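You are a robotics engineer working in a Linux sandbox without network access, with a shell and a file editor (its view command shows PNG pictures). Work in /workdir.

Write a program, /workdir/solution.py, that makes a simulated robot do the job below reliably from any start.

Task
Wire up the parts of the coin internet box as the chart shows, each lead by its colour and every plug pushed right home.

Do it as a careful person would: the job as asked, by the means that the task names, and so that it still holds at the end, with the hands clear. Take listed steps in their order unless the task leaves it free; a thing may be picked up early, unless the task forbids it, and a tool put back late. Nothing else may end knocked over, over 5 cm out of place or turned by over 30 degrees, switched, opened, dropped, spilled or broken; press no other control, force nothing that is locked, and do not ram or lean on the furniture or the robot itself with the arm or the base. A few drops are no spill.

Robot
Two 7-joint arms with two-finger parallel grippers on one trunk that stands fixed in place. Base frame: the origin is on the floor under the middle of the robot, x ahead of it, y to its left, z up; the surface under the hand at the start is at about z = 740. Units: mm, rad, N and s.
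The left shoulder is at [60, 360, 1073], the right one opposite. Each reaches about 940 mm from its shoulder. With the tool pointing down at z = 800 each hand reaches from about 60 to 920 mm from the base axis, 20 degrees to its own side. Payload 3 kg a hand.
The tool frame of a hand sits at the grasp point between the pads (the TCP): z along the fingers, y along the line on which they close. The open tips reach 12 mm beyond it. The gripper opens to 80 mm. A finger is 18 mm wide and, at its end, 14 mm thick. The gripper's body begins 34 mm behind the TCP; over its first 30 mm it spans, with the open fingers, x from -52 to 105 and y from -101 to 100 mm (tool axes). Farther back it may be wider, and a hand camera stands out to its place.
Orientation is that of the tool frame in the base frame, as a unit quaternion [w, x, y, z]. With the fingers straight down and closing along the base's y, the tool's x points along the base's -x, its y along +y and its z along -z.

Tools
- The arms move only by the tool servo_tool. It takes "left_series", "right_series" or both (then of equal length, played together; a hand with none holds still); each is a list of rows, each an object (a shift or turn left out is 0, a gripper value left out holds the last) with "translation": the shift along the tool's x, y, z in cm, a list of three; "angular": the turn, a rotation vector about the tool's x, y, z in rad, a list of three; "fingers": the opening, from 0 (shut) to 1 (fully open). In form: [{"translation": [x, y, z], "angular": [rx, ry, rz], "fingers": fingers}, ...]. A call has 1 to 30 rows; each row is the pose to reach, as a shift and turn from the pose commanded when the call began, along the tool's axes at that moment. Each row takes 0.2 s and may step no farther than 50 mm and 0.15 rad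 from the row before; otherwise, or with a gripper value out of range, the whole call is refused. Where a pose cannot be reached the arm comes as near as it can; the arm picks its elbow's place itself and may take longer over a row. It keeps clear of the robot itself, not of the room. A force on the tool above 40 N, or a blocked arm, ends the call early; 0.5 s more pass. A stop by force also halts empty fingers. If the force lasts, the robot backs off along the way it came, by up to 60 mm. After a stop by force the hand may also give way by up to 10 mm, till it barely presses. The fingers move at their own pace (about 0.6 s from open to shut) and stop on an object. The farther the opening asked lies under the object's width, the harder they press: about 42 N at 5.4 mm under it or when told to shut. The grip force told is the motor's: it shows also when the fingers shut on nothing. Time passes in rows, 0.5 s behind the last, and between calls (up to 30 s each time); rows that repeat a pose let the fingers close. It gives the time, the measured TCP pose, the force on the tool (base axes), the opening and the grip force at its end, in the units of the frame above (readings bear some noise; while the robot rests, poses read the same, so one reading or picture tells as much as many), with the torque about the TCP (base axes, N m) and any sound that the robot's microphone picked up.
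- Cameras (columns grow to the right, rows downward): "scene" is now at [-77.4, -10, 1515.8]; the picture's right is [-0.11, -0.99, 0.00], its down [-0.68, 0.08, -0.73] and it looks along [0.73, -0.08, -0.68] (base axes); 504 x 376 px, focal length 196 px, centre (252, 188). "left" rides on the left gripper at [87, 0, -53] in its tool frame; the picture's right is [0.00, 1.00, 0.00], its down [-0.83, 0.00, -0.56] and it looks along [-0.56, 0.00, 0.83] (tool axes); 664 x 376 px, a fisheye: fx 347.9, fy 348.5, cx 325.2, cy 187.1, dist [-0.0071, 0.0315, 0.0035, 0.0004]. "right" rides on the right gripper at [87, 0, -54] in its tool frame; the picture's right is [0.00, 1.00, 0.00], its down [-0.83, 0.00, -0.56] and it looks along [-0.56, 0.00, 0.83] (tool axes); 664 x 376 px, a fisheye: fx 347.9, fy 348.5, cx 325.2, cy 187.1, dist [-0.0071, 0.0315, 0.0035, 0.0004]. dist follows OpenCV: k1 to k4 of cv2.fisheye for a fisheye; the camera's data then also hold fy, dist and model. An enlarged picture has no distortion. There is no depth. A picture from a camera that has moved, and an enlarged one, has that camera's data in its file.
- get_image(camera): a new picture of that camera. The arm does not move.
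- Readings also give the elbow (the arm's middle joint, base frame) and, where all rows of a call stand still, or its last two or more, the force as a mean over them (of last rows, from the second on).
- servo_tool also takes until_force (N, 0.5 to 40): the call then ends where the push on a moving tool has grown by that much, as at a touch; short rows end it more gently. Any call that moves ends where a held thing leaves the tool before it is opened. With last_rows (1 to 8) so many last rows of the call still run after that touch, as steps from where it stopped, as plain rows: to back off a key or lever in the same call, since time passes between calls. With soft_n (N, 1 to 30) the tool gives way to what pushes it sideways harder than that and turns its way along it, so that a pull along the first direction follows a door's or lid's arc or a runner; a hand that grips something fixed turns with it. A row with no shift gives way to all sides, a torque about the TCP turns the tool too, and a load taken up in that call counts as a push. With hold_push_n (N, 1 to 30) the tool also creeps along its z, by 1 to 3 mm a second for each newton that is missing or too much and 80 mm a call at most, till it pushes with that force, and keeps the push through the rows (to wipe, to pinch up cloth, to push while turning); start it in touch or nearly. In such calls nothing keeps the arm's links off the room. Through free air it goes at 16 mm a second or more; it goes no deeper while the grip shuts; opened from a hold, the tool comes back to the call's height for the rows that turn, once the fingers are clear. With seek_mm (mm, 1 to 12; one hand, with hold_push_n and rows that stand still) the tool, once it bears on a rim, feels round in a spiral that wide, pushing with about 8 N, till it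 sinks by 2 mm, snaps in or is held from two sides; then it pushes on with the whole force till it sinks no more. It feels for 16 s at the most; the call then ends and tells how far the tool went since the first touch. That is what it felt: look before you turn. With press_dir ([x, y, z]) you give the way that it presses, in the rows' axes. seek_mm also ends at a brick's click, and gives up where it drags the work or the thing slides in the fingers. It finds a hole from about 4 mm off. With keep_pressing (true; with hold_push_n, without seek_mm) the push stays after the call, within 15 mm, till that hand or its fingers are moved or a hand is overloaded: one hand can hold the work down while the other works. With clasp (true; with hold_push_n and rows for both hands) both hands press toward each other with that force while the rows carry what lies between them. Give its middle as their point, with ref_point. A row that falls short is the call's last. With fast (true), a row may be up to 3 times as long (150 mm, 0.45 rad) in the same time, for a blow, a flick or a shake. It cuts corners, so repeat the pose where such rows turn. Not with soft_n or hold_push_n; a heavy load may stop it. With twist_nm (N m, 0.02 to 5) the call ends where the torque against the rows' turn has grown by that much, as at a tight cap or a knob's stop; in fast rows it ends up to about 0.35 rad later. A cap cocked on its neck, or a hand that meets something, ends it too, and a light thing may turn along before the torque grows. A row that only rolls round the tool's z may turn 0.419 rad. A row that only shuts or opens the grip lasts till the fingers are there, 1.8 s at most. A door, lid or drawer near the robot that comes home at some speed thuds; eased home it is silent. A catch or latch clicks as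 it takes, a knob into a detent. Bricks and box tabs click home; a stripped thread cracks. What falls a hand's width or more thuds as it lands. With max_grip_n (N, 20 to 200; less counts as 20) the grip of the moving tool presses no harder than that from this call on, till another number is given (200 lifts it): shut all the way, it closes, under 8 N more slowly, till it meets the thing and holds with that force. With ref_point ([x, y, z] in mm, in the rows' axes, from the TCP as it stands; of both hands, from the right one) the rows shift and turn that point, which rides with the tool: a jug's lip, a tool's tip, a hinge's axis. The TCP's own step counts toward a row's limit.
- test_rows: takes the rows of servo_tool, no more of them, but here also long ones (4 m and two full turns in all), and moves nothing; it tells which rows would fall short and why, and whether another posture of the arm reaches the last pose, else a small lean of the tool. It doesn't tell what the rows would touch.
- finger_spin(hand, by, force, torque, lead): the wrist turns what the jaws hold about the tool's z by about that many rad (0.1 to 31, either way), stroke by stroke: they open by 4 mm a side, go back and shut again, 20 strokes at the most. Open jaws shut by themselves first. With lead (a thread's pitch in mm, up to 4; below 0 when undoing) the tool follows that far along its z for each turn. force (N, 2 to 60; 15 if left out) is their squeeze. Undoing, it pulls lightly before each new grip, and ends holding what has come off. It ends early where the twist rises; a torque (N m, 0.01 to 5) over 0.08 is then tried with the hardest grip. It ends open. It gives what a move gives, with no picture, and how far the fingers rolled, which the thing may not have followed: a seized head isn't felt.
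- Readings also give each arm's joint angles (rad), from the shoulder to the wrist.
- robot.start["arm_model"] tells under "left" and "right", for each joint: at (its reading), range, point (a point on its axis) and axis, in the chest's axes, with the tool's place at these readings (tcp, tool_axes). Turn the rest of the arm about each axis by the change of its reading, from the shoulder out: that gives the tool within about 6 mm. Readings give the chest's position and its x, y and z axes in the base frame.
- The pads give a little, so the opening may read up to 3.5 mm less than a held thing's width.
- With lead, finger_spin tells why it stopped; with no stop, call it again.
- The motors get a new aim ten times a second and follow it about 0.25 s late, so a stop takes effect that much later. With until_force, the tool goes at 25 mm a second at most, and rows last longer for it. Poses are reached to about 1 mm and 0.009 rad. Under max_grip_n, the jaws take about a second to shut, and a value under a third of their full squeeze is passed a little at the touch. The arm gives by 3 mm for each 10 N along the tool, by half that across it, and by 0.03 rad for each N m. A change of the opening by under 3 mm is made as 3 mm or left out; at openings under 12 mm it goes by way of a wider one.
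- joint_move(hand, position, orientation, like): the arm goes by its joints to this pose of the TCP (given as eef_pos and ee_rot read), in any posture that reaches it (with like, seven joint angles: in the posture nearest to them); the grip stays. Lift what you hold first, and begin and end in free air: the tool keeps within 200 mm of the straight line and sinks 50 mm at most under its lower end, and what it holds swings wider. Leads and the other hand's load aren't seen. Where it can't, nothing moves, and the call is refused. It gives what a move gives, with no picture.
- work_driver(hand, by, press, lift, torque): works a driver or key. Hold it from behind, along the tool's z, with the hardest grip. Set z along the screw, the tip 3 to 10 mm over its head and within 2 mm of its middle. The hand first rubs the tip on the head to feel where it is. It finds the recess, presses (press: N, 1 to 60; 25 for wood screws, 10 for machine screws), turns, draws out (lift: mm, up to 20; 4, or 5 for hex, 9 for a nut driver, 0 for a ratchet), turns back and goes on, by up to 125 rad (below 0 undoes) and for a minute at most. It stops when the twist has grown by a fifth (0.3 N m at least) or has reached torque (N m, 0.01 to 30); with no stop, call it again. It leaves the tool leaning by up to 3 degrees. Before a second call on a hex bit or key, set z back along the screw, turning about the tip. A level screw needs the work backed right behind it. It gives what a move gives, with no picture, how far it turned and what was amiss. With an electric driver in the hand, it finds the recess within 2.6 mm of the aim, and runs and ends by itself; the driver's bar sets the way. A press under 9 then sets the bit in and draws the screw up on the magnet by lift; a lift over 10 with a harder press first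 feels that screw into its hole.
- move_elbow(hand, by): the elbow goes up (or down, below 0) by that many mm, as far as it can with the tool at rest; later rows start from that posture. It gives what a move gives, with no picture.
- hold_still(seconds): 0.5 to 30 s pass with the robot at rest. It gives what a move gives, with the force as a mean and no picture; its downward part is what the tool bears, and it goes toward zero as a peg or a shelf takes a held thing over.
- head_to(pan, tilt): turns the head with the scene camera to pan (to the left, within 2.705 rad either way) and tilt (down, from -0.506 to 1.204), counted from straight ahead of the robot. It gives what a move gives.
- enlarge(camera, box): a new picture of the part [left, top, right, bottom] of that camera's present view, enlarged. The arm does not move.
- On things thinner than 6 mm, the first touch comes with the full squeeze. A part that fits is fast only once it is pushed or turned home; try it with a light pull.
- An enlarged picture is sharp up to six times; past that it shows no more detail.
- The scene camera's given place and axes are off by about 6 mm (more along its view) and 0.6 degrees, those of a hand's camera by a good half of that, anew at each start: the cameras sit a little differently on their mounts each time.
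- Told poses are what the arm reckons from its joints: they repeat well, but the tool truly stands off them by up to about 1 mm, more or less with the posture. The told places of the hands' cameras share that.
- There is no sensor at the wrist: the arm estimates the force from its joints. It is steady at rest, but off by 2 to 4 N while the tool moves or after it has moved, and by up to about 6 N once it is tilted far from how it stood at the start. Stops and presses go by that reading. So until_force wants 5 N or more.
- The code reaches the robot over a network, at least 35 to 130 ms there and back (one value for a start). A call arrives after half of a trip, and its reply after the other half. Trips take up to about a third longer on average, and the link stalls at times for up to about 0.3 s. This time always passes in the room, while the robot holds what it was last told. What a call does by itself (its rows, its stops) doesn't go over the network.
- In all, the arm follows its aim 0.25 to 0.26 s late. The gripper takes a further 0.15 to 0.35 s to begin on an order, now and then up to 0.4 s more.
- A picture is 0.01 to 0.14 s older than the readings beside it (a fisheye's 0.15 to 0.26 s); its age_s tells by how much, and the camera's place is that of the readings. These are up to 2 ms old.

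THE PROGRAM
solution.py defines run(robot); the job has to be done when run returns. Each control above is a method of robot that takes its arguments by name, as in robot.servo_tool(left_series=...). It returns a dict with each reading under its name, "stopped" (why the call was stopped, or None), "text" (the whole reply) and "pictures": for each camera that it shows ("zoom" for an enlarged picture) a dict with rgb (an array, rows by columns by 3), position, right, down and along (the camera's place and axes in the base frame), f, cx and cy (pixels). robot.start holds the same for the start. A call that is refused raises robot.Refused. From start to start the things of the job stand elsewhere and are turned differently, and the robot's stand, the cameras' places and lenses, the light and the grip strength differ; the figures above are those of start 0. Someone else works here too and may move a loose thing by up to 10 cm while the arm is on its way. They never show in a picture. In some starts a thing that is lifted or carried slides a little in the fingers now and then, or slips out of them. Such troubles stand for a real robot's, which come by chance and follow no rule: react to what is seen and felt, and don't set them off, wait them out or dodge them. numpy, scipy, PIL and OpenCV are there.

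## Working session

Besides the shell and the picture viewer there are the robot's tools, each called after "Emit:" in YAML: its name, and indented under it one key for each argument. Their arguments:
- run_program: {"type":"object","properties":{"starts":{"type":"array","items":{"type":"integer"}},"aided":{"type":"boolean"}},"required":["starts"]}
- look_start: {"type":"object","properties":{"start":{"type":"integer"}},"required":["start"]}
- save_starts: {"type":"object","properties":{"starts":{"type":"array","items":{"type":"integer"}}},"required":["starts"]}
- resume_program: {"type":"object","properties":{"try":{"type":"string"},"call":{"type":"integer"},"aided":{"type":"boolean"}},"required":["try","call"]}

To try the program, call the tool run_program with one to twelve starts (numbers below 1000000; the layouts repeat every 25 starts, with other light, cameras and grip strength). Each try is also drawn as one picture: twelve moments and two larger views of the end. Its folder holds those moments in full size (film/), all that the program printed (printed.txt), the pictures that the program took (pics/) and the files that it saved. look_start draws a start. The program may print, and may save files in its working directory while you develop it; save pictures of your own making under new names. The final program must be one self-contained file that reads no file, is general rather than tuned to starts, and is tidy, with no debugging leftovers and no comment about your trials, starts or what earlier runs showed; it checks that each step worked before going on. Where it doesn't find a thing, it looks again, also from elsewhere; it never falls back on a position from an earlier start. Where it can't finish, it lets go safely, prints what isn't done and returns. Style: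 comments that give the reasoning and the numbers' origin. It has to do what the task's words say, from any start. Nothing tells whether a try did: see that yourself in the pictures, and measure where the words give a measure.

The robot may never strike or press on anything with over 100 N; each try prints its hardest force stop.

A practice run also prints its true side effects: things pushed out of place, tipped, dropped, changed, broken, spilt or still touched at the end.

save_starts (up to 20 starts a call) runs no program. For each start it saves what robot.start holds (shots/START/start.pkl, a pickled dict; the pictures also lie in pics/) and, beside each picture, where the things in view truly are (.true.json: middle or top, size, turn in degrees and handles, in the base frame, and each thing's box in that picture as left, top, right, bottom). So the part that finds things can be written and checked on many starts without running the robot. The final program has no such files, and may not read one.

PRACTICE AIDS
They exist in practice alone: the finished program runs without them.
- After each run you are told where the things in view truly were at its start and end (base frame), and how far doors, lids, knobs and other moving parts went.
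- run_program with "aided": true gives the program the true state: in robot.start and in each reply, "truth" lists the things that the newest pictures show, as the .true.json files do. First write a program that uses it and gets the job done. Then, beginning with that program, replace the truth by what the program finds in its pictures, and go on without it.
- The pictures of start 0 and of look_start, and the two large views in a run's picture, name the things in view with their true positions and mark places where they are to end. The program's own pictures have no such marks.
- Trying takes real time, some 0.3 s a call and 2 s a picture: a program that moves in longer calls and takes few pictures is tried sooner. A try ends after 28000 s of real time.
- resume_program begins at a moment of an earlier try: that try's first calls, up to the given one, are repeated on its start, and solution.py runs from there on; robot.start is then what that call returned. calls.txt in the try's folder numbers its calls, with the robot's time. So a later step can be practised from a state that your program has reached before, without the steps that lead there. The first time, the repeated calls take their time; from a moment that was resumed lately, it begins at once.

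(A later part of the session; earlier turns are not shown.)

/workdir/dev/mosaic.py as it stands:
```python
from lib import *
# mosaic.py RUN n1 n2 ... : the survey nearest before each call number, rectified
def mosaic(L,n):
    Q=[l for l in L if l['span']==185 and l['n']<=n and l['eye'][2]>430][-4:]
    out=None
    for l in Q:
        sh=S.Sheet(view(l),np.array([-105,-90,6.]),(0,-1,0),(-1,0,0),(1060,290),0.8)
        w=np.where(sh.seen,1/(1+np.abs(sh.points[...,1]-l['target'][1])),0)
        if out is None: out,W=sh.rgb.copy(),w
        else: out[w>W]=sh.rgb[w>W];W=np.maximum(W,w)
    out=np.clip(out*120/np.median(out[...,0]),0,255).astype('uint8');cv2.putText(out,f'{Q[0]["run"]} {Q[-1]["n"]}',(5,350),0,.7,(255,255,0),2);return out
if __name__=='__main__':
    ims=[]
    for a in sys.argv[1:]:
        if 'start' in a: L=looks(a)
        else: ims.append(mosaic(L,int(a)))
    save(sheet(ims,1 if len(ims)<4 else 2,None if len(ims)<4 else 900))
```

Emit:
run_program:
  starts: [246,248,230,236,241,249,238,242,234,226,229,237]

```text
start 246: the program ran to its end; ended at 874 s after 378 calls; force stops 0; side effects: none; picture: runs/023_start246/film.png
truly, at the start (base frame, mm): blue lead middle [735.0, 161.0, 743.0]; blue plug middle [717.0, 327.0, 746.0], turned 7.0 degrees; blue plug middle [754.0, -5.0, 746.0], turned -173.0 degrees; yellow lead middle [613.0, -177.0, 742.0]; yellow plug middle [628.0, 120.0, 746.0], turned -3.0 degrees; yellow plug middle [597.0, -474.0, 746.0], turned 177.0 degrees; white lead middle [708.0, -297.0, 743.0]; white plug middle [691.0, -142.0, 746.0], turned 6.0 degrees; white plug middle [725.0, -452.0, 746.0], turned -174.0 degrees; red lead middle [748.0, -398.0, 743.0]; red plug middle [740.0, -243.0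, 746.0], turned 2.0 degrees; red plug middle [755.0, -554.0, 746.0], turned -178.0 degrees; grey lead middle [732.0, 106.0, 747.0]; grey plug middle [695.0, -55.0, 746.0], turned 173.0 degrees
truly, at the end (base frame, mm): blue lead middle [696.0, 43.0, 772.0]; blue plug middle [777.0, 115.0, 783.0], turned -91.0 degrees; blue plug middle [777.0, -39.0, 783.0], turned -90.0 degrees; yellow lead middle [657.0, -288.0, 756.0]; yellow plug middle [777.0, -91.0, 783.0], turned -90.0 degrees; yellow plug middle [777.0, -480.0, 783.0], turned -90.0 degrees; white lead middle [692.0, -201.0, 772.0]; white plug middle [776.0, -143.0, 783.0], turned 170.0 degrees; white plug middle [775.0, -247.0, 783.0], turned -90.0 degrees; red lead middle [694.0, -368.0, 771.0]; red plug middle [776.0, -303.0, 783.0], turned -90.0 degrees; red plug middle [776.0, -420.0, 783.0], turned -90.0 degrees; grey lead middle [729.0, 118.0, 755.0]; grey plug middle [778.0, 13.0, 783.0], turned -90.0 degrees

start 248: the program ran to its end; ended at 737 s after 339 calls; force stops 0; side effects: none; picture: runs/023_start248/film.png
truly, at the start (base frame, mm): blue lead middle [684.0, 105.0, 743.0]; blue plug middle [679.0, 273.0, 746.0], turned 2.0 degrees; blue plug middle [688.0, -62.0, 746.0], turned -178.0 degrees; yellow lead middle [710.0, -294.0, 742.0]; yellow plug middle [751.0, 1.0, 746.0], turned -8.0 degrees; yellow plug middle [670.0, -589.0, 746.0], turned 172.0 degrees; white lead middle [768.0, -236.0, 743.0]; white plug middle [773.0, -80.0, 746.0], turned -2.0 degrees; white plug middle [764.0, -391.0, 746.0], turned 178.0 degrees; red lead middle [721.0, -325.0, 743.0]; red plug middle [749.0, -172.0, 746.0], turned -11.0 degrees; red plug middle [692.0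, -478.0, 746.0], turned 169.0 degrees; grey lead middle [715.0, 197.0, 746.0]; grey plug middle [690.0, 43.0, 746.0], turned -178.0 degrees
truly, at the end (base frame, mm): blue lead middle [693.0, 83.0, 769.0]; blue plug middle [777.0, 165.0, 783.0], turned -90.0 degrees; blue plug middle [777.0, 11.0, 783.0], turned -90.0 degrees; yellow lead middle [657.0, -242.0, 756.0]; yellow plug middle [777.0, -41.0, 783.0], turned -89.0 degrees; yellow plug middle [777.0, -430.0, 783.0], turned -90.0 degrees; white lead middle [693.0, -152.0, 772.0]; white plug middle [776.0, -93.0, 783.0], turned -179.0 degrees; white plug middle [775.0, -197.0, 783.0], turned -89.0 degrees; red lead middle [694.0, -318.0, 771.0]; red plug middle [776.0, -253.0, 783.0], turned -90.0 degrees; red plug middle [776.0, -370.0, 783.0], turned -90.0 degrees; grey lead middle [733.0, 178.0, 759.0]; grey plug middle [778.0, 63.0, 783.0], turned -90.0 degrees

start 230: the program ran to its end; ended at 1399 s after 617 calls; force stops 0; side effects: none; picture: runs/023_start230/film.png
truly, at the start (base frame, mm): blue lead middle [727.0, 55.0, 744.0]; blue plug middle [767.0, 206.0, 746.0], turned 6.0 degrees; blue plug middle [619.0, -68.0, 746.0], turned 132.0 degrees; yellow lead middle [748.0, -134.0, 743.0]; yellow plug middle [735.0, 162.0, 746.0], turned 8.0 degrees; yellow plug middle [750.0, -431.0, 746.0], turned -180.0 degrees; white lead middle [733.0, -150.0, 744.0]; white plug middle [772.0, 0.0, 747.0], turned -18.0 degrees; white plug middle [693.0, -300.0, 746.0], turned 164.0 degrees; red lead middle [645.0, -216.0, 743.0]; red plug middle [656.0, -61.0, 746.0], turned -5.0 degrees; red plug middle [633.0, -372.0, 746.0], turned 175.0 degrees; grey lead middle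 [725.0, 214.0, 746.0]; grey plug middle [690.0, 54.0, 746.0], turned 180.0 degrees
truly, at the end (base frame, mm): blue lead middle [708.0, 134.0, 764.0]; blue plug middle [777.0, 215.0, 783.0], turned -91.0 degrees; blue plug middle [777.0, 61.0, 783.0], turned -90.0 degrees; yellow lead middle [705.0, -151.0, 762.0]; yellow plug middle [777.0, 9.0, 783.0], turned -90.0 degrees; yellow plug middle [777.0, -380.0, 783.0], turned -91.0 degrees; white lead middle [712.0, -120.0, 764.0]; white plug middle [776.0, -43.0, 783.0], turned -90.0 degrees; white plug middle [775.0, -147.0, 783.0], turned -91.0 degrees; red lead middle [694.0, -265.0, 769.0]; red plug middle [776.0, -203.0, 783.0], turned -90.0 degrees; red plug middle [776.0, -320.0, 783.0], turned -90.0 degrees; grey lead middle [734.0, 220.0, 757.0]; grey plug middle [778.0, 113.0, 783.0], turned -90.0 degrees

start 236: the program ran to its end; ended at 1115 s after 506 calls; force stops 0; side effects: none; picture: runs/023_start236/film.png
truly, at the start (base frame, mm): blue lead middle [721.0, 216.0, 743.0]; blue plug middle [680.0, 378.0, 746.0], turned 15.0 degrees; blue plug middle [762.0, 54.0, 746.0], turned -168.0 degrees; yellow lead middle [718.0, -169.0, 744.0]; yellow plug middle [705.0, 125.0, 748.0], turned 17.0 degrees; yellow plug middle [704.0, -466.0, 746.0], turned 177.0 degrees; white lead middle [617.0, -178.0, 743.0]; white plug middle [599.0, -24.0, 746.0], turned 6.0 degrees; white plug middle [636.0, -333.0, 746.0], turned -174.0 degrees; red lead middle [732.0, -396.0, 743.0]; red plug middle [761.0, -243.0, 746.0], turned -11.0 degrees; red plug middle [703.0, -549.0, 746.0], turned 169.0 degrees; grey lead middle [726.0, 189.0, 747.0]; grey plug middle [715.0, 33.0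, 746.0], turned 173.0 degrees
truly, at the end (base frame, mm): blue lead middle [715.0, 112.0, 767.0]; blue plug middle [777.0, 165.0, 783.0], turned -90.0 degrees; blue plug middle [777.0, 11.0, 783.0], turned -90.0 degrees; yellow lead middle [656.0, -239.0, 756.0]; yellow plug middle [777.0, -41.0, 783.0], turned -89.0 degrees; yellow plug middle [777.0, -430.0, 783.0], turned -90.0 degrees; white lead middle [693.0, -150.0, 770.0]; white plug middle [776.0, -93.0, 783.0], turned -90.0 degrees; white plug middle [775.0, -197.0, 783.0], turned -90.0 degrees; red lead middle [693.0, -312.0, 769.0]; red plug middle [775.0, -253.0, 782.0], turned -89.0 degrees; red plug middle [776.0, -370.0, 783.0], turned -90.0 degrees; grey lead middle [732.0, 173.0, 755.0]; grey plug middle [778.0, 63.0, 783.0], turned -90.0 degrees

start 241: the program ran to its end; ended at 1232 s after 547 calls; force stops 0; side effects: none; picture: runs/023_start241/film.png
truly, at the start (base frame, mm): blue lead middle [659.0, 97.0, 743.0]; blue plug middle [662.0, 265.0, 746.0], turned -2.0 degrees; blue plug middle [666.0, -70.0, 746.0], turned -175.0 degrees; yellow lead middle [634.0, -185.0, 742.0]; yellow plug middle [641.0, 113.0, 746.0], turned -3.0 degrees; yellow plug middle [630.0, -482.0, 746.0], turned 179.0 degrees; white lead middle [737.0, -224.0, 743.0]; white plug middle [708.0, -71.0, 746.0], turned 11.0 degrees; white plug middle [749.0, -379.0, 749.0], turned 179.0 degrees; red lead middle [761.0, -368.0, 743.0]; red plug middle [765.0, -212.0, 746.0], turned -2.0 degrees; red plug middle [761.0, -523.0, 746.0], turned 179.0 degrees; grey lead middle [735.0, 184.0, 746.0]; grey plug middle [747.0, 28.0, 746.0], turned -175.0 degrees
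truly, at the end (base frame, mm): blue lead middle [693.0, 83.0, 768.0]; blue plug middle [777.0, 165.0, 783.0], turned -90.0 degrees; blue plug middle [777.0, 11.0, 783.0], turned -90.0 degrees; yellow lead middle [667.0, -226.0, 755.0]; yellow plug middle [777.0, -41.0, 783.0], turned -90.0 degrees; yellow plug middle [777.0, -430.0, 783.0], turned -90.0 degrees; white lead middle [728.0, -176.0, 797.0]; white plug middle [775.0, -94.0, 783.0], turned -88.0 degrees; white plug middle [775.0, -197.0, 783.0], turned 91.0 degrees; red lead middle [695.0, -319.0, 770.0]; red plug middle [776.0, -253.0, 783.0], turned -90.0 degrees; red plug middle [776.0, -370.0, 783.0], turned -90.0 degrees; grey lead middle [733.0, 176.0, 758.0]; grey plug middle [778.0, 63.0, 783.0], turned -90.0 degrees

start 249: the program ran to its end; ended at 840 s after 386 calls; force stops 0; side effects: none; picture: runs/023_start249/film.png
truly, at the start (base frame, mm): blue lead middle [623.0, 129.0, 746.0]; blue plug middle [658.0, 292.0, 746.0], turned -9.0 degrees; blue plug middle [551.0, -15.0, 727.0], turned 134.0 degrees; yellow lead middle [617.0, -210.0, 742.0]; yellow plug middle [596.0, 86.0, 746.0], turned 3.0 degrees; yellow plug middle [637.0, -507.0, 746.0], turned -176.0 degrees; white lead middle [720.0, -232.0, 743.0]; white plug middle [714.0, -76.0, 746.0], turned 2.0 degrees; white plug middle [726.0, -387.0, 746.0], turned -178.0 degrees; red lead middle [700.0, -346.0, 743.0]; red plug middle [669.0, -194.0, 746.0], turned 11.0 degrees; red plug middle [731.0, -499.0, 746.0], turned -169.0 degrees; grey lead middle [736.0, 196.0, 746.0]; grey plug middle [749.0, 46.0, 746.0], turned 175.0 degrees
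truly, at the end (base frame, mm): blue lead middle [693.0, 83.0, 769.0]; blue plug middle [777.0, 165.0, 783.0], turned -89.0 degrees; blue plug middle [777.0, 11.0, 783.0], turned -90.0 degrees; yellow lead middle [657.0, -240.0, 756.0]; yellow plug middle [777.0, -41.0, 783.0], turned -90.0 degrees; yellow plug middle [777.0, -430.0, 783.0], turned -91.0 degrees; white lead middle [693.0, -150.0, 770.0]; white plug middle [776.0, -93.0, 783.0], turned -90.0 degrees; white plug middle [775.0, -197.0, 783.0], turned -90.0 degrees; red lead middle [694.0, -318.0, 771.0]; red plug middle [776.0, -253.0, 783.0], turned -90.0 degrees; red plug middle [776.0, -370.0, 783.0], turned -90.0 degrees; grey lead middle [733.0, 178.0, 758.0]; grey plug middle [778.0, 63.0, 783.0], turned -90.0 degrees

start 238: the program ran to its end; ended at 744 s after 340 calls; force stops 0; side effects: none; picture: runs/023_start238/film.png
truly, at the start (base frame, mm): blue lead middle [677.0, 234.0, 743.0]; blue plug middle [670.0, 401.0, 746.0], turned 3.0 degrees; blue plug middle [683.0, 67.0, 746.0], turned -178.0 degrees; yellow lead middle [743.0, -119.0, 742.0]; yellow plug middle [744.0, 179.0, 746.0], turned -1.0 degrees; yellow plug middle [737.0, -415.0, 746.0], turned 169.0 degrees; white lead middle [716.0, -158.0, 743.0]; white plug middle [707.0, -3.0, 746.0], turned 3.0 degrees; white plug middle [722.0, -314.0, 746.0], turned -180.0 degrees; red lead middle [667.0, -237.0, 743.0]; red plug middle [675.0, -81.0, 746.0], turned -4.0 degrees; red plug middle [658.0, -392.0, 746.0], turned 176.0 degrees; grey lead middle [725.0, 252.0, 746.0]; grey plug middle [735.0, 103.0, 746.0], turned -176.0 degrees
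truly, at the end (base frame, mm): blue lead middle [693.0, 133.0, 769.0]; blue plug middle [777.0, 215.0, 783.0], turned -90.0 degrees; blue plug middle [777.0, 61.0, 783.0], turned -90.0 degrees; yellow lead middle [657.0, -189.0, 756.0]; yellow plug middle [777.0, 9.0, 783.0], turned -90.0 degrees; yellow plug middle [777.0, -380.0, 783.0], turned -90.0 degrees; white lead middle [693.0, -99.0, 771.0]; white plug middle [776.0, -43.0, 783.0], turned -90.0 degrees; white plug middle [775.0, -147.0, 783.0], turned -90.0 degrees; red lead middle [694.0, -268.0, 771.0]; red plug middle [776.0, -203.0, 783.0], turned -90.0 degrees; red plug middle [776.0, -320.0, 783.0], turned -90.0 degrees; grey lead middle [732.0, 227.0, 758.0]; grey plug middle [778.0, 113.0, 783.0], turned -90.0 degrees

start 242: the program ran to its end; ended at 862 s after 375 calls; force stops 0; side effects: none; picture: runs/023_start242/film.png
truly, at the start (base frame, mm): blue lead middle [610.0, 93.0, 743.0]; blue plug middle [618.0, 260.0, 746.0], turned -2.0 degrees; blue plug middle [603.0, -75.0, 746.0], turned 178.0 degrees; yellow lead middle [730.0, -228.0, 742.0]; yellow plug middle [684.0, 66.0, 746.0], turned 9.0 degrees; yellow plug middle [777.0, -522.0, 746.0], turned -171.0 degrees; white lead middle [740.0, -262.0, 743.0]; white plug middle [730.0, -106.0, 746.0], turned 4.0 degrees; white plug middle [736.0, -417.0, 747.0], turned 170.0 degrees; red lead middle [700.0, -377.0, 743.0]; red plug middle [665.0, -225.0, 746.0], turned 13.0 degrees; red plug middle [736.0, -528.0, 746.0], turned -167.0 degrees; grey lead middle [722.0, 206.0, 746.0]; grey plug middle [723.0, 58.0, 746.0], turned 176.0 degrees
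truly, at the end (base frame, mm): blue lead middle [693.0, 83.0, 769.0]; blue plug middle [777.0, 165.0, 783.0], turned -90.0 degrees; blue plug middle [777.0, 11.0, 783.0], turned -90.0 degrees; yellow lead middle [656.0, -242.0, 756.0]; yellow plug middle [777.0, -41.0, 783.0], turned -89.0 degrees; yellow plug middle [777.0, -430.0, 783.0], turned -90.0 degrees; white lead middle [696.0, -159.0, 769.0]; white plug middle [776.0, -93.0, 783.0], turned -89.0 degrees; white plug middle [775.0, -197.0, 783.0], turned -89.0 degrees; red lead middle [693.0, -314.0, 771.0]; red plug middle [776.0, -253.0, 783.0], turned -90.0 degrees; red plug middle [776.0, -370.0, 783.0], turned -90.0 degrees; grey lead middle [732.0, 177.0, 758.0]; grey plug middle [778.0, 63.0, 783.0], turned -90.0 degrees

start 234: the program ran to its end; ended at 905 s after 417 calls; force stops 0; side effects: none; picture: runs/023_start234/film.png
truly, at the start (base frame, mm): blue lead middle [692.0, 79.0, 743.0]; blue plug middle [726.0, 243.0, 746.0], turned -11.0 degrees; blue plug middle [658.0, -85.0, 746.0], turned 169.0 degrees; yellow lead middle [636.0, -360.0, 742.0]; yellow plug middle [617.0, -63.0, 746.0], turned 4.0 degrees; yellow plug middle [655.0, -657.0, 746.0], turned -176.0 degrees; white lead middle [702.0, -305.0, 743.0]; white plug middle [685.0, -151.0, 746.0], turned 6.0 degrees; white plug middle [719.0, -460.0, 746.0], turned -174.0 degrees; red lead middle [754.0, -328.0, 743.0]; red plug middle [755.0, -173.0, 746.0], turned -1.0 degrees; red plug middle [752.0, -484.0, 746.0], turned 179.0 degrees; grey lead middle [732.0, 98.0, 747.0]; grey plug middle [748.0, -52.0, 746.0], turned -177.0 degrees
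truly, at the end (base frame, mm): blue lead middle [693.0, -17.0, 768.0]; blue plug middle [777.0, 65.0, 783.0], turned -90.0 degrees; blue plug middle [777.0, -89.0, 783.0], turned -90.0 degrees; yellow lead middle [657.0, -340.0, 756.0]; yellow plug middle [777.0, -141.0, 783.0], turned -90.0 degrees; yellow plug middle [777.0, -530.0, 783.0], turned -90.0 degrees; white lead middle [694.0, -251.0, 769.0]; white plug middle [776.0, -193.0, 783.0], turned -90.0 degrees; white plug middle [775.0, -297.0, 783.0], turned -90.0 degrees; red lead middle [695.0, -412.0, 770.0]; red plug middle [776.0, -353.0, 783.0], turned -90.0 degrees; red plug middle [776.0, -470.0, 783.0], turned -24.0 degrees; grey lead middle [732.0, 77.0, 758.0]; grey plug middle [778.0, -37.0, 783.0], turned -90.0 degrees

start 226: the program ran to its end; ended at 643 s after 288 calls; force stops 0; side effects: none; picture: runs/023_start226/film.png
truly, at the start (base frame, mm): blue lead middle [628.0, 33.0, 743.0]; blue plug middle [658.0, 198.0, 746.0], turned -9.0 degrees; blue plug middle [602.0, -132.0, 746.0], turned 173.0 degrees; yellow lead middle [622.0, -298.0, 742.0]; yellow plug middle [634.0, -1.0, 746.0], turned -7.0 degrees; yellow plug middle [618.0, -596.0, 746.0], turned 179.0 degrees; white lead middle [711.0, -209.0, 743.0]; white plug middle [687.0, -55.0, 746.0], turned 8.0 degrees; white plug middle [735.0, -363.0, 746.0], turned -172.0 degrees; red lead middle [745.0, -445.0, 743.0]; red plug middle [772.0, -292.0, 746.0], turned -10.0 degrees; red plug middle [718.0, -599.0, 746.0], turned 170.0 degrees; grey lead middle [743.0, 136.0, 746.0]; grey plug middle [755.0, -19.0, 746.0], turned 175.0 degrees
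truly, at the end (base frame, mm): blue lead middle [693.0, 33.0, 768.0]; blue plug middle [777.0, 115.0, 783.0], turned -90.0 degrees; blue plug middle [777.0, -39.0, 782.0], turned -90.0 degrees; yellow lead middle [657.0, -290.0, 756.0]; yellow plug middle [777.0, -91.0, 783.0], turned -90.0 degrees; yellow plug middle [777.0, -480.0, 783.0], turned -91.0 degrees; white lead middle [693.0, -200.0, 772.0]; white plug middle [776.0, -143.0, 783.0], turned -90.0 degrees; white plug middle [775.0, -247.0, 783.0], turned -89.0 degrees; red lead middle [694.0, -368.0, 771.0]; red plug middle [776.0, -303.0, 783.0], turned -90.0 degrees; red plug middle [776.0, -420.0, 783.0], turned -90.0 degrees; grey lead middle [733.0, 127.0, 757.0]; grey plug middle [778.0, 13.0, 783.0], turned -90.0 degrees

start 229: the program ran to its end; ended at 864 s after 381 calls; force stops 0; side effects: none; picture: runs/023_start229/film.png
truly, at the start (base frame, mm): blue lead middle [769.0, 56.0, 743.0]; blue plug middle [766.0, 224.0, 746.0], turned 1.0 degrees; blue plug middle [771.0, -111.0, 746.0], turned -179.0 degrees; yellow lead middle [601.0, -225.0, 742.0]; yellow plug middle [600.0, 72.0, 746.0], turned 0.0 degrees; yellow plug middle [602.0, -523.0, 746.0], turned -180.0 degrees; white lead middle [722.0, -354.0, 743.0]; white plug middle [682.0, -203.0, 746.0], turned 14.0 degrees; white plug middle [762.0, -504.0, 746.0], turned -166.0 degrees; red lead middle [644.0, -446.0, 743.0]; red plug middle [651.0, -290.0, 746.0], turned -3.0 degrees; red plug middle [637.0, -601.0, 746.0], turned 177.0 degrees; grey lead middle [737.0, 53.0, 746.0]; grey plug middle [712.0, -109.0, 746.0], turned -178.0 degrees
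truly, at the end (base frame, mm): blue lead middle [707.0, -30.0, 765.0]; blue plug middle [777.0, -89.0, 783.0], turned -90.0 degrees; blue plug middle [777.0, 65.0, 783.0], turned -90.0 degrees; yellow lead middle [657.0, -340.0, 756.0]; yellow plug middle [777.0, -141.0, 783.0], turned -90.0 degrees; yellow plug middle [777.0, -530.0, 783.0], turned -90.0 degrees; white lead middle [706.0, -271.0, 774.0]; white plug middle [776.0, -193.0, 783.0], turned -90.0 degrees; white plug middle [775.0, -297.0, 783.0], turned -90.0 degrees; red lead middle [694.0, -418.0, 771.0]; red plug middle [776.0, -353.0, 783.0], turned -90.0 degrees; red plug middle [776.0, -470.0, 783.0], turned -90.0 degrees; grey lead middle [729.0, 68.0, 756.0]; grey plug middle [778.0, -37.0, 783.0], turned -90.0 degrees

start 237: the program ran to its end; ended at 2111 s after 997 calls; force stops 0; side effects: none; picture: runs/023_start237/film.png
truly, at the start (base frame, mm): blue lead middle [663.0, 41.0, 743.0]; blue plug middle [660.0, 208.0, 746.0], turned 1.0 degrees; blue plug middle [666.0, -126.0, 746.0], turned -179.0 degrees; yellow lead middle [605.0, -188.0, 742.0]; yellow plug middle [595.0, 109.0, 746.0], turned 2.0 degrees; yellow plug middle [615.0, -485.0, 746.0], turned -178.0 degrees; white lead middle [700.0, -263.0, 743.0]; white plug middle [699.0, -107.0, 746.0], turned 0.0 degrees; white plug middle [702.0, -418.0, 746.0], turned -180.0 degrees; red lead middle [677.0, -386.0, 743.0]; red plug middle [688.0, -231.0, 746.0], turned -5.0 degrees; red plug middle [666.0, -541.0, 746.0], turned 175.0 degrees; grey lead middle [740.0, 120.0, 746.0]; grey plug middle [739.0, -41.0, 746.0], turned -176.0 degrees
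truly, at the end (base frame, mm): blue lead middle [647.0, 109.0, 760.0]; blue plug middle [777.0, 115.0, 783.0], turned -88.0 degrees; blue plug middle [588.0, 143.0, 747.0], turned -80.0 degrees; yellow lead middle [658.0, -288.0, 755.0]; yellow plug middle [777.0, -91.0, 783.0], turned -90.0 degrees; yellow plug middle [777.0, -480.0, 783.0], turned -91.0 degrees; white lead middle [693.0, -198.0, 769.0]; white plug middle [776.0, -143.0, 783.0], turned -90.0 degrees; white plug middle [775.0, -247.0, 783.0], turned -90.0 degrees; red lead middle [694.0, -368.0, 771.0]; red plug middle [776.0, -303.0, 783.0], turned -90.0 degrees; red plug middle [776.0, -420.0, 783.0], turned -90.0 degrees; grey lead middle [732.0, 125.0, 757.0]; grey plug middle [778.0, 13.0, 783.0], turned -90.0 degrees
```

```bash
cd /workdir; cp -r src src_v7; cat dev/steps.sh; bash dev/steps.sh 023_start237 | grep -v TABLE | cut -c1-150 | head -110
```

```text
#!/bin/bash
# steps.sh RUN_startS [from] [to]: compact steps
grep -E 'STEP|Setback|PLANNED' /workdir/runs/$1/log.txt | sed 's/\.0\b//g; s/the force on the tool changed.*/asked/; s/; the commanded.*//; s/STEP //; s/, /,/g' | awk -v a=${2:-0} -v b=${3:-9999} '{n=substr($1,2)+0; if(n>=a&&n<=b) print}'
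[24] fetch white left [-91,-43] 91 pose [-91,-43,23,1,25] o 64 c -9.3 [-160,120,23,-22,25]
[42] plug in red right [-124,-476] -94 pose [-123,-472,17,-94,25] o 28 c 0 MODEM 12V
[68] plug in yellow right [-174,-419] -87 pose [-174,-415,17,-87,25] o 31 c 0 MODEM LAN
[94] fetch red right [-114,-153] 65 pose [-115,-153,23,-25,25] o 64 c 0.8 [-144,-144,23,-25,25]
[112] plug in red right [-145,-145] 76 pose [-146,-149,17,76,25] o 28 c 0 POWER UNIT 12V
[137] plug in white right [-86,-170] -62 pose [-87,-167,17,-62,25] o 33 c 0 POWER UNIT 5V
[162] plug in blue left [-130,273] 90 pose [-130,263,18,78,31] o 37 c 1.6 ANTENNA LAN
[187] fetch grey left [-50,26] -87 pose [-51,26,23,3,25] o 64 c -2.6 [-128,72,23,22,25]
[205] plug in grey left [-129,65] -84 pose [-130,69,17,-84,25] o 28 c 0 TIMER COIN
[231] plug in white right [-167,44] 97 pose [-166,40,17,109,25] o 26 c 1.3 TIMER 5V
[238] Setback: stopped in row 19 (right hand): asked
[252] plug in white right [-168,40] 98 pose [-169,36,19,86,25] o 34 c 4 TIMER 5V
[259] Setback: stopped in row 15 (right hand): asked
[273] plug in blue right [-188,-44] -180 pose [-184,-44,17,180,25] o 31 c 0 TIMER ANT
[279] Setback: the grip on the blue plug reads 18.6 mm
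[292] plug in blue left [-186,-46] -179 pose [-183,-46,17,-179,25] o 31 c 2.9 TIMER ANT
[298] Setback: the grip on the blue plug reads 18.6 mm
[309] tug blue right [-189,-45] -180 pose [-135,-42,13,21,0] o 24 c 1.2 [-72,-36,16,5,0]
[327] plug in blue right [-126,-35] 169 pose [-123,-37,17,145,25] o 43 c 2 TIMER ANT
[333] Setback: the grip on the blue plug reads 12.1 mm
[344] plug in white right [-159,32] 79 pose [-161,28,17,55,25] o 40 c 4 TIMER 5V
[369] roll blue right [-133,-42] 170 pose [-132,-39,25,80,-37] o 64 c 0.5 [-134,-19,20,25,33]
[387] PLANNED plug in blue right [-111,-9] 123 pose [-112,-12,17,99,25] o 43 c 2 TIMER ANT
[387] Setback: from near by,the blue lead can't be gripped as planned
[395] fetch blue left [-110,-10] 123 pose [-111,-10,23,33,25] o 64 c 0.3 [-120,-36,23,-22,25]
[416] roll blue right [-118,-25] 101 pose [-121,-25,25,11,33] o 64 c 0.5 [-129,-30,19,-22,-37]
[437] plug in yellow right [-195,83] 79 pose [-196,79,17,79,25] o 31 c 0 TIMER NET
[463] plug in blue right [-152,-10] 63 pose [-154,-13,19,63,25] o 31 c 2 TIMER ANT
[469] Setback: the grip on the blue plug reads 12.1 mm
[480] roll blue right [-151,-7] 56 pose [-148,-9,25,-41,-37] o 64 c 0.8 [-140,23,20,-41,33]
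[503] fetch blue left [-128,-16] 64 pose [-129,-16,23,-26,25] o 64 c -2.9 [-128,12,23,-26,25]
[524] plug in blue right [-135,-10] 55 pose [-138,-13,19,55,25] o 31 c 2 TIMER ANT
[530] Setback: the grip on the blue plug reads 12.1 mm
[541] roll blue right [-134,-11] 59 pose [-137,-10,25,-31,33] o 64 c -0.6 [-130,4,19,-31,-37]
[562] plug in blue right [-161,6] 49 pose [-163,3,19,49,25] o 31 c 2 TIMER ANT
[568] Setback: the grip on the blue plug reads 12.1 mm
[579] roll blue right [-160,5] 52 pose [-157,3,25,-38,-37] o 64 c 0.3 [-156,34,20,-38,33]
[597] roll blue right [-152,2] 43 pose [-153,4,25,-47,33] o 64 c 4.5 [-141,-36,19,-47,-37]
[602] Setback: the grip on the blue lead reads 0 mm
[613] roll blue right [-138,-18] 84 pose [-136,-19,25,188,33] o 64 c 4.8 [-144,13,19,172,-37]
[614] Setback: the blue lead is out of the right arm's reach
[622] roll blue right [-138,-18] 84 pose [-141,-18,25,-6,33] o 64 c 3.2 [-121,6,19,-22,-37]
[628] Setback: stopped in row 1 (right hand): the held thing left the tool
[638] roll blue right [-125,-19] 72 pose [-122,-20,25,-18,-37] o 64 c 13 [-158,6,20,-22,33]
[656] roll blue left [-144,-11] 64 pose [-146,-10,25,-26,33] o 64 c 10.3 [-138,149,19,-26,-37]
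[667] Setback: the grip on the blue lead reads 0 mm
[678] roll blue right [-128,-24] 88 pose [-124,-24,25,-16,-37] o 64 c 16.6 [-148,10,20,-36,33]
[698] roll blue right [-132,-14] 62 pose [-135,-13,25,152,-37] o 64 c 11.7 [-138,5,20,152,33]
[719] roll blue right [-167,8] 49 pose [-164,6,25,-41,-37] o 64 c 4.3 [-156,34,20,-41,33]
[737] roll blue left [-154,3] 41 pose [-156,5,25,-49,33] o 64 c 10.1 [-134,132,19,-49,-37]
[742] Setback: the grip on the blue lead reads 0 mm
[753] roll blue right [-132,-18] 73 pose [-130,-18,25,163,33] o 64 c 13.1 [-143,18,19,158,-37]
[773] roll blue left [-135,-9] 56 pose [-138,-7,25,-214,-37] o 64 c 14.9 [-139,111,20,-214,33]
[774] Setback: the blue lead is out of the left arm's reach
[782] roll blue right [-136,-10] 58 pose [-133,-12,25,-39,-37] o 64 c 14.3 [-132,22,20,-39,33]
[793] Setback: the grip on the blue lead reads 3.4 mm
[804] fetch blue right [-120,-12] 113 pose [-120,-12,23,23,25] o 64 c 0.1 [-128,12,23,-22,25]
[825] fetch blue left [-120,-16] 111 pose [-120,-16,23,7,25] o 64 c 3.8 [-121,11,23,-36,25]
[843] roll blue right [-132,0] 92 pose [-134,0,25,2,33] o 64 c 6.8 [-129,18,19,-22,-37]
[864] roll blue right [-158,14] 66 pose [-155,13,25,-10,-37] o 64 c 10.5 [-160,38,20,-10,33]
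[885] roll blue right [-155,16] 74 pose [-157,17,25,-23,33] o 64 c 6.7 [-130,-20,19,-29,-37]
[906] roll blue right [-152,-3] 78 pose [-148,-4,25,2,-37] o 64 c 12.8 [-144,13,20,-8,33]
[924] roll blue right [-134,-6] 76 pose [-138,-5,25,173,-37] o 64 c 21.2 [-137,32,20,165,33]
[945] plug in blue right [-178,20] 66 pose [-179,16,19,78,25] o 37 c 2.1 TIMER ANT
[951] Setback: the grip on the blue plug reads 12.1 mm
[962] roll blue right [-174,18] 68 pose [-171,17,25,-15,-37] o 64 c 2.7 [-159,28,20,-15,33]
[983] roll blue left [-149,8] 67 pose [-152,9,25,-23,33] o 64 c 14.4 [-145,138,19,-23,-37]
```

```bash
cd /workdir; python3 dev/mosaic.py 023_start237 24 162 187 231 252 273 327 369 395 463 562 997
```

```text
(no output)
```

View /workdir/dev/t.png

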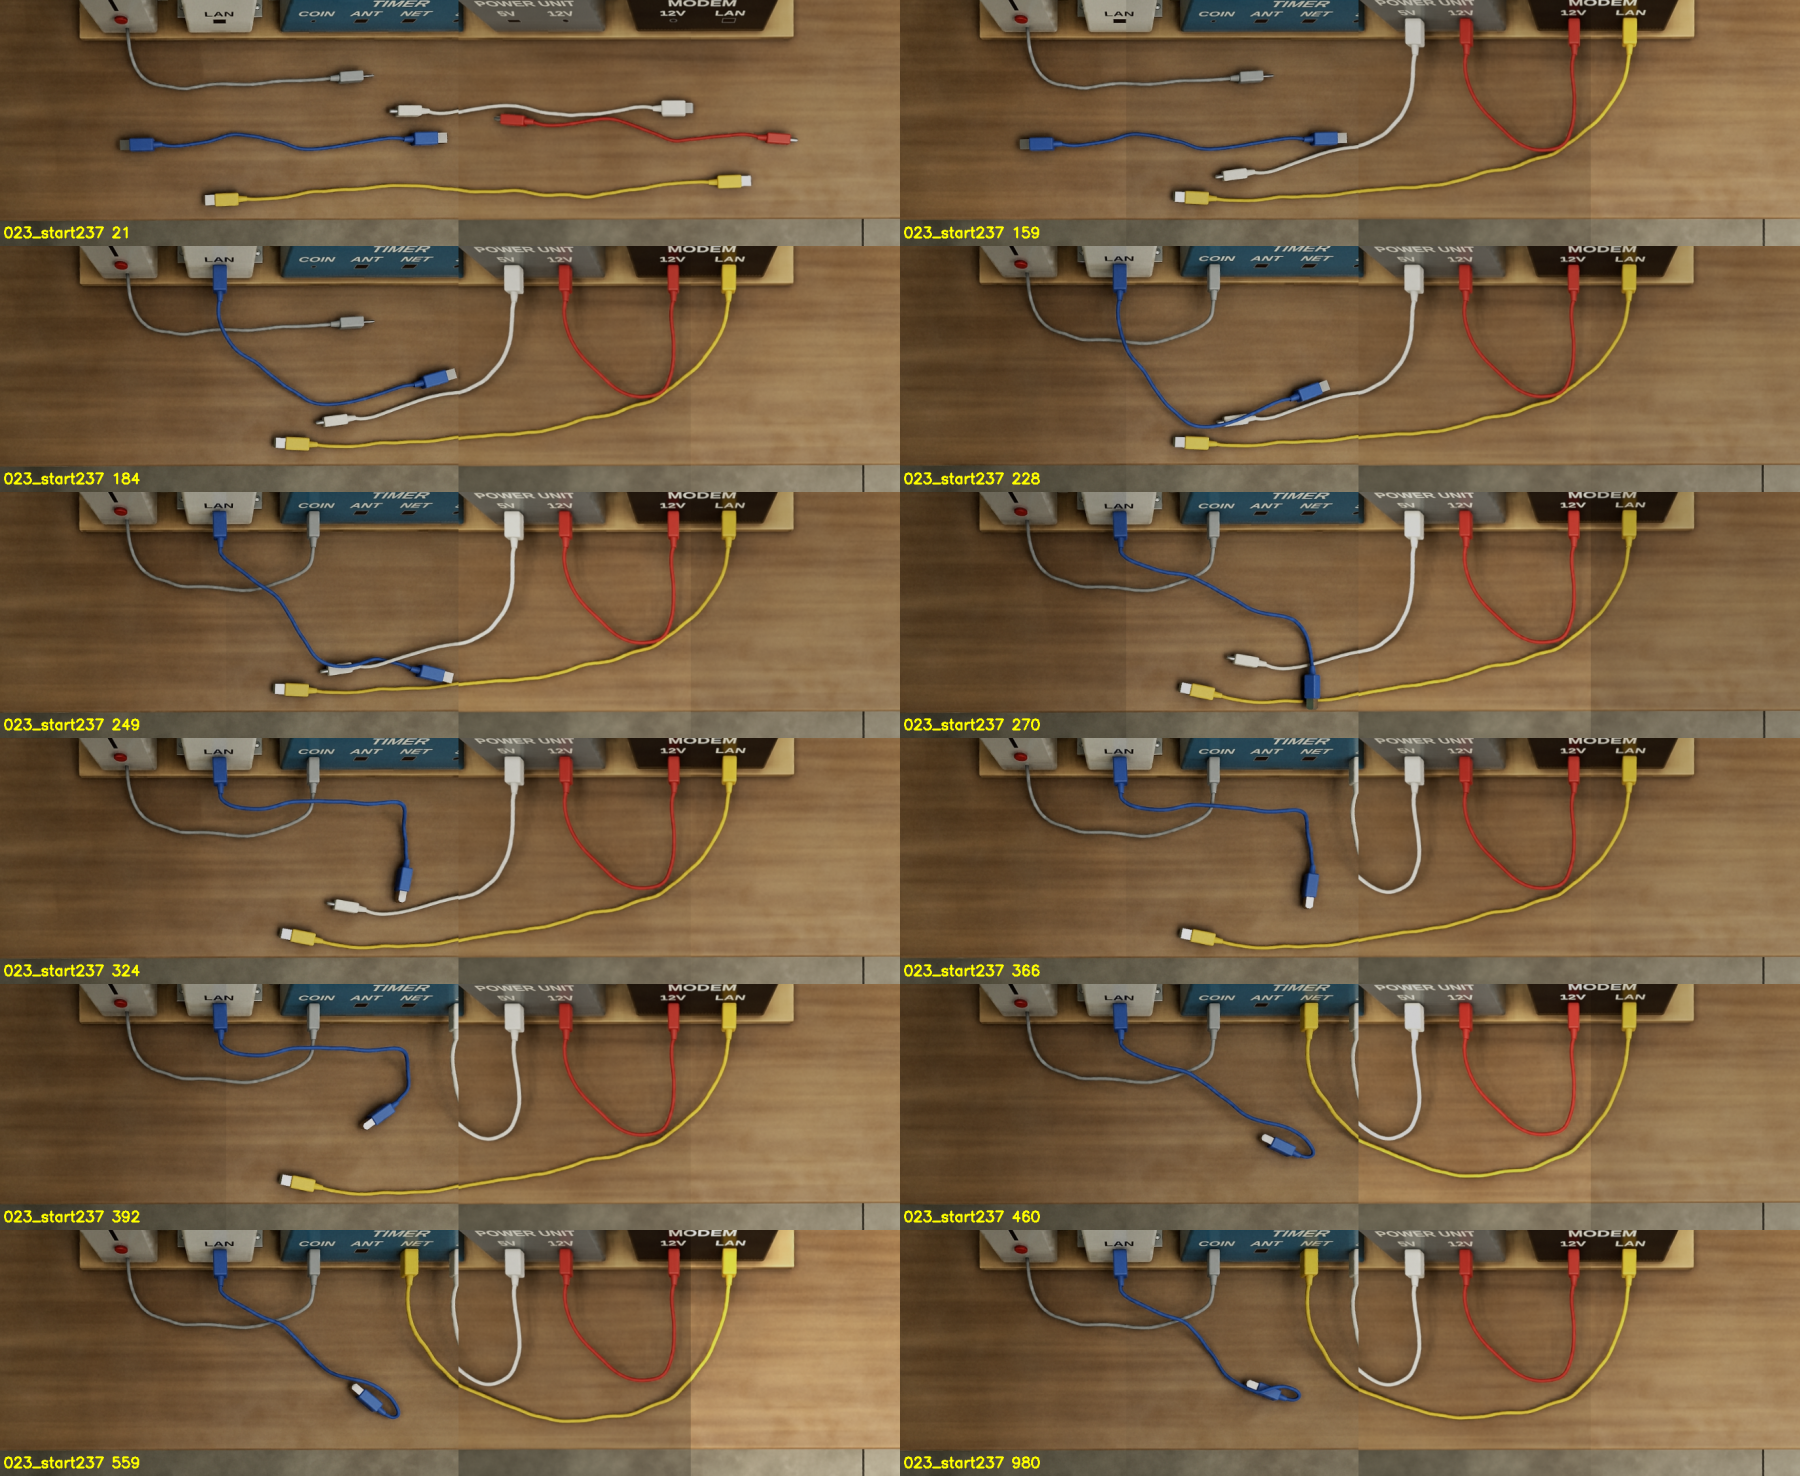

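```bash
cd /workdir; python3 dev/replay.py -v 023s237:231 023s237:252; for d in runs/01[6-9]_* runs/020_* runs/023_*; do [ -f $d/log.txt ] || continue; n=$(grep -c 'STEP roll' $d/log.txt); m=$(grep -cE 'grip on the (blue|yellow|white) plug reads (1[12]\.[0-9])' $d/log.txt); [ $n -gt 0 ] && echo "$(basename $d) rolls $n sidegrips $m $(grep -E 'All nine|Not plugged' $d/log.txt | cut -c1-60)"; done
```

```text
023s237:231 plug in white right [-166, 45] c0.6 [-165, 41, 17, 96, 25] o20 TIMER 5V 1s out 0.0
    b(-133,-39|-69|1.1) w(-166,45|96|0.6|c0.30) y(-193,90|87|1.1)
      white TIMER 5V trouble 0.0 gain 0.0 plug in white right [-166, 45] c0.6 [-165, 41, 17, 96, 25] o20 TIMER 5V
      blue TIMER ANT trouble 0.2 gain 0.0 plug in blue left [-133, -39] c12.6 [-135, -36, 17, -57, 25] o37 TIMER ANT
      yellow TIMER NET trouble 11.0 gain 0.0 plug in yellow right [-193, 90] c2.0 [-193, 86, 19, 87, 25] o31 TIMER NET
023s237:252 plug in white right [-169, 40] c4.0 [-169, 37, 19, 86, 25] o34 TIMER 5V 2s out 0.0
    b(-174,-66|-103|1.1) w(-169,40|98|0.6|c0.30) y(-194,90|87|1.1)
      white TIMER 5V trouble 0.0 gain 0.0 plug in white right [-169, 40] c4.0 [-169, 37, 19, 86, 25] o34 TIMER 5V
      blue TIMER ANT trouble 2.5 gain 0.0 plug in blue left [-174, -66] c2.8 [-173, -62, 19, -103, 25] o31 TIMER ANT
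      yellow TIMER NET trouble 9.2 gain 0.0 plug in yellow right [-194, 90] c0.0 [-194, 86, 17, 87, 25] o31 TIMER NET
017_start122 rolls 19 sidegrips 10 [934] Not plugged in: TIMER ANT
018_start146 rolls 17 sidegrips 10 [922] Not plugged in: TIMER ANT
019_start174 rolls 1 sidegrips 2 [377] All nine plugs are home.
023_start237 rolls 24 sidegrips 5 [997] Not plugged in: TIMER ANT
023_start249 rolls 1 sidegrips 2 [386] All nine plugs are home.
```

```bash
cd /workdir; for s in 230 236 241 234; do echo == $s; bash dev/steps.sh 023_start$s | sed 's/ pose [^ ]* o [0-9]*//' | cut -c1-100; done
```

```text
== 230
[24] fetch grey left [-99,22] -90 c -14.1 [-120,36,23,22,25]
[42] fetch yellow right [-41,-464] -90 c -5.9 [-128,-492,23,22,25]
[60] fetch blue left [-22,169] 94 c -2 [-138,301,24,-22,33]
[81] fetch yellow left [-48,88] 91 c -9.2 [-176,96,23,-22,25]
[100] plug in white right [-98,-356] -88 c 3 POWER UNIT 5V
[125] plug in red right [-157,-406] -94 c 1 MODEM 12V
[151] plug in yellow right [-124,-482] -86 c 0 MODEM LAN
[176] plug in blue left [-122,302] 86 c 1 ANTENNA LAN
[201] tug grey left [-131,35] -88 c 3.1 [-80,132,16,22,0]
[219] fetch blue left [-125,-36] -92 c -0.8 [-114,11,24,15,33]
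[237] fetch red left [-140,-120] 86 c 3.5 [-157,-142,24,-22,35]
[255] plug in red right [-152,-144] 74 c 1.5 POWER UNIT 12V
[280] tug white right [-116,-62] 67 c 5.5 [-136,-132,16,85,0]
[298] fetch grey left [-149,49] -133 c 2.2 [-144,132,23,12,25]
[318] fetch yellow left [-203,80] 108 c 2.4 [-160,24,23,-22,25]
[336] plug in blue left [-136,-52] -108 c 0.8 TIMER ANT
[361] fetch yellow left [-166,66] 75 c -0 [-153,23,23,-36,25]
[379] fetch yellow left [-162,86] 83 c -4.2 [-152,24,23,-22,25]
[397] plug in grey left [-188,84] -108 c 0 TIMER COIN
[424] fetch yellow left [-142,52] 54 c -3.6 [-155,26,24,-29,33]
[442] fetch yellow right [-144,55] 56 c -2.7 [-161,25,24,-34,29]
[447] Setback: the grip on the yellow lead reads 0.3 mm
[457] tug yellow left [-128,54] 47 c -7.8 [-176,-12,16,-116,0]
[475] plug in yellow right [-153,63] 64 c 0 TIMER NET
[501] tug white right [-133,-72] 63 c 0.8 [-88,-180,16,-31,0]
[519] tug white right [-104,-77] 79 c -1.5 [-168,-156,16,37,0]
[537] tug white right [-132,-104] 49 c 2.3 [-112,-180,16,113,0]
[555] tug white right [-111,-114] 60 c 5.7 [-120,-204,16,108,0]
[573] plug in white right [-168,-106] 98 c 1.4 TIMER 5V
[597] press yellow left [-16,-26] 0 c 0 TIMER NET
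== 236
[24] fetch blue left [-28,71] -77 c -14.7 [-153,95,24,22,29]
[42] fetch red right [-29,-228] 79 c -4.8 [-153,-71,24,-22,29]
[60] plug in red right [-149,-68] 83 c 0.6 POWER UNIT 12V
[85] fetch yellow right [-102,-418] -71 c -3.7 [-176,-636,23,22,25]
[106] fetch blue left [-88,358] 112 c -5.5 [-128,360,23,-22,25]
[124] fetch grey left [-94,43] -103 c -4.8 [-144,108,23,22,25]
[142] fetch blue left [-104,396] 90 c -5.7 [-128,408,23,-22,25]
[160] plug in yellow right [-90,-58] 78 c 2 TIMER NET
[185] fetch red right [-85,-437] -58 c -3 [-112,-432,23,32,25]
[203] plug in white right [-190,-9] 96 c 0.3 TIMER 5V
[230] plug in red right [-108,-430] -59 c 0 MODEM 12V
[236] Setback: the grip on the red plug reads 15.1 mm
[247] plug in blue left [-146,78] -96 c 2 TIMER ANT
[253] Setback: the grip on the blue plug reads 17.3 mm
[264] plug in grey left [-125,92] -107 c 2 TIMER COIN
[293] fetch blue left [-95,343] 98 c -3.2 [-120,336,23,-22,25]
[314] plug in blue left [-147,35] -123 c 0 TIMER ANT
[339] fetch blue left [-86,299] 94 c -3.2 [-120,288,23,-22,25]
[357] fetch blue left [-106,298] 97 c 0.3 [-120,276,23,-22,25]
[375] plug in blue left [-104,293] 92 c 2.6 ANTENNA LAN
[400] tug white right [-155,-308] -89 c 7.3 [-168,-228,16,113,0]
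[405] Setback: the grip on the white lead reads 0 mm
[416] fetch red right [-102,-442] -70 c -3.3 [-120,-468,23,22,25]
[434] plug in white right [-159,-308] -98 c 3.1 POWER UNIT 5V
[459] plug in red right [-115,-461] -83 c 0.6 MODEM 12V
[484] plug in yellow right [-159,-550] -98 c 0 MODEM LAN
== 241
[24] fetch red right [-24,-197] 88 c -6.4 [-138,-215,24,-22,33]
[42] fetch white left [-81,-56] 100 c -8.4 [-176,180,23,-22,25]
[60] fetch blue left [-127,278] 86 c -3.5 [-128,348,23,-22,25]
[78] fetch red right [-50,-364] -81 c -1.8 [-112,-516,23,22,25]
[96] plug in red right [-112,-515] -80 c 0 MODEM 12V
[121] plug in yellow right [-159,-466] -90 c 0 MODEM LAN
[146] fetch grey left [-43,46] -85 c 0.2 [-112,84,23,22,25]
[164] plug in grey left [-111,82] -81 c 1.7 TIMER COIN
[189] plug in blue left [-126,351] 80 c 0.7 ANTENNA LAN
[214] fetch blue left [-104,-61] -64 c -6.5 [-112,11,23,19,25]
[232] plug in blue left [-105,11] -60 c 2 TIMER ANT
[257] tug white right [-157,-247] -117 c 4.7 [-56,-108,16,9,0]
[275] plug in yellow right [-183,97] 112 c 0 TIMER NET
[301] tug white right [-140,-167] -163 c 3.6 [-120,-36,16,72,0]
[319] plug in red right [-150,-133] 95 c 1.8 POWER UNIT 12V
[345] PLANNED plug in white right [-107,-78] -73 c 1.6 POWER UNIT 5V
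[345] Setback: from near by,the white lead can't be gripped as planned
[353] plug in white left [-172,-35] -123 c 0.6 TIMER 5V
[381] fetch white right [-77,-64] -38 c -5.9 [-123,-88,24,59,35]
[383] Setback: the right hand's way is not clear
[391] tug white right [-79,-63] -50 c -21 [-112,-228,16,99,0]
[396] Setback: the grip on the white lead reads 0.7 mm
[398] Setback: stopped in row 4 (right hand): asked
[411] fetch white right [-97,-87] -37 c -17.5 [-120,-108,23,53,25]
[432] PLANNED plug in white right [-112,-100] -37 c 0.8 POWER UNIT 5V
[432] Setback: from near by,the white lead can't be gripped as planned
[440] fetch white right [-113,-100] -38 c 0.4 [-128,-120,23,52,25]
[461] tug white left [-162,-97] -101 c -2.9 [-144,60,16,-67,0]
[479] tug white right [-120,-75] -91 c -1.3 [-120,-228,16,48,0]
[485] Setback: stopped in row 15 (right hand): asked
[499] Setback: the white plug is no longer where it was
[507] tug white right [-98,-82] -2 c -18.3 [-152,-204,16,56,0]
[525] plug in white right [-134,-207] -60 c 9.7 POWER UNIT 5V
== 234
[24] fetch white right [-71,-345] -84 c -10 [-144,-372,23,22,25]
[42] fetch blue left [-62,356] 79 c -3 [-128,360,23,-22,25]
[60] plug in blue left [-123,364] 83 c 1.1 ANTENNA LAN
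[85] fetch grey left [-42,66] -89 c -5.1 [-128,108,23,22,25]
[103] plug in grey left [-127,106] -94 c 0 TIMER COIN
[128] plug in blue right [-130,28] -54 c 0 TIMER ANT
[153] fetch red right [-34,-58] 90 c -1.9 [-144,-12,23,-22,25]
[171] plug in red right [-142,-12] 83 c 1.4 POWER UNIT 12V
[197] plug in red right [-61,-340] 5 c 0.6 MODEM 12V
[203] Setback: the grip on the red plug reads 15.6 mm
[214] plug in white right [-111,-72] 71 c 0 TIMER 5V
[239] plug in yellow right [-172,49] 98 c 0.5 TIMER NET
[266] plug in red right [-63,-351] -30 c 2 MODEM 12V
[272] Setback: the grip on the red plug reads 16 mm
[283] tug red right [-64,-351] -32 c -1.2 [-128,-228,16,-77,0]
[301] plug in yellow right [-135,-540] -80 c 0 MODEM LAN
[326] fetch white right [-148,-318] -95 c 0.6 [-120,-228,23,22,25]
[346] plug in white right [-137,-250] -56 c 1.2 POWER UNIT 5V
[371] fetch red right [-161,-318] -79 c 3.2 [-136,-312,23,22,25]
[392] plug in red right [-138,-314] -62 c 1.3 MODEM 12V
```

```bash
cd /workdir; for r in 018_start146 017_start122; do grep -nE 'reads 1[12]\.' runs/$r/log.txt | head -2 | cut -c1-90; done; bash dev/steps.sh 018_start146 0 480 | grep -E 'blue|Setback' | sed 's/ pose [^ ]* o [0-9]*//' | cut -c1-100
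```

```text
345:[435] Setback: the grip on the blue plug reads 12.2 mm
385:[485] Setback: the grip on the blue plug reads 12.2 mm
309:[389] Setback: the grip on the blue plug reads 12.4 mm
336:[423] Setback: the grip on the blue plug reads 12.4 mm
[24] fetch blue left [-35,61] -83 c -13.3 [-120,84,23,22,25]
[200] fetch blue left [-147,75] -127 c -1.5 [-120,132,23,18,25]
[218] fetch blue left [-38,416] 102 c -2.3 [-120,420,23,-22,25]
[236] plug in blue left [-100,426] 97 c 1.2 ANTENNA LAN
[260] fetch blue left [-100,89] -106 c -12.8 [-122,35,24,29,33]
[266] Setback: stopped in row 7 (left hand): the held thing left the tool
[324] fetch blue left [-116,65] -114 c 0.3 [-120,36,23,22,25]
[342] plug in blue left [-169,51] -129 c 0 TIMER ANT
[347] Setback: the grip on the blue plug reads 18.4 mm
[358] plug in blue right [-169,50] -129 c 2.6 TIMER ANT
[359] Setback: the blue lead is out of the right arm's reach
[367] fetch blue left [-169,50] -130 c 0.2 [-144,36,23,15,25]
[387] plug in blue left [-191,64] -139 c 0 TIMER ANT
[392] Setback: the grip on the blue plug reads 18 mm
[403] plug in blue right [-192,64] -138 c 2.1 TIMER ANT
[404] Setback: the blue lead is out of the right arm's reach
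[412] fetch blue left [-192,64] -139 c 0.3 [-160,60,23,6,25]
[430] plug in blue left [-167,45] -120 c 4.5 TIMER ANT
[435] Setback: the grip on the blue plug reads 12.2 mm
[446] roll blue left [-166,43] -117 c 0.7 [-153,78,19,22,-37]
[452] Setback: stopped in row 1 (left hand): the held thing left the tool
[462] roll blue right [-169,48] -122 c 2.1 [-158,42,20,22,33]
[480] plug in blue left [-150,38] -101 c 0 TIMER ANT
```

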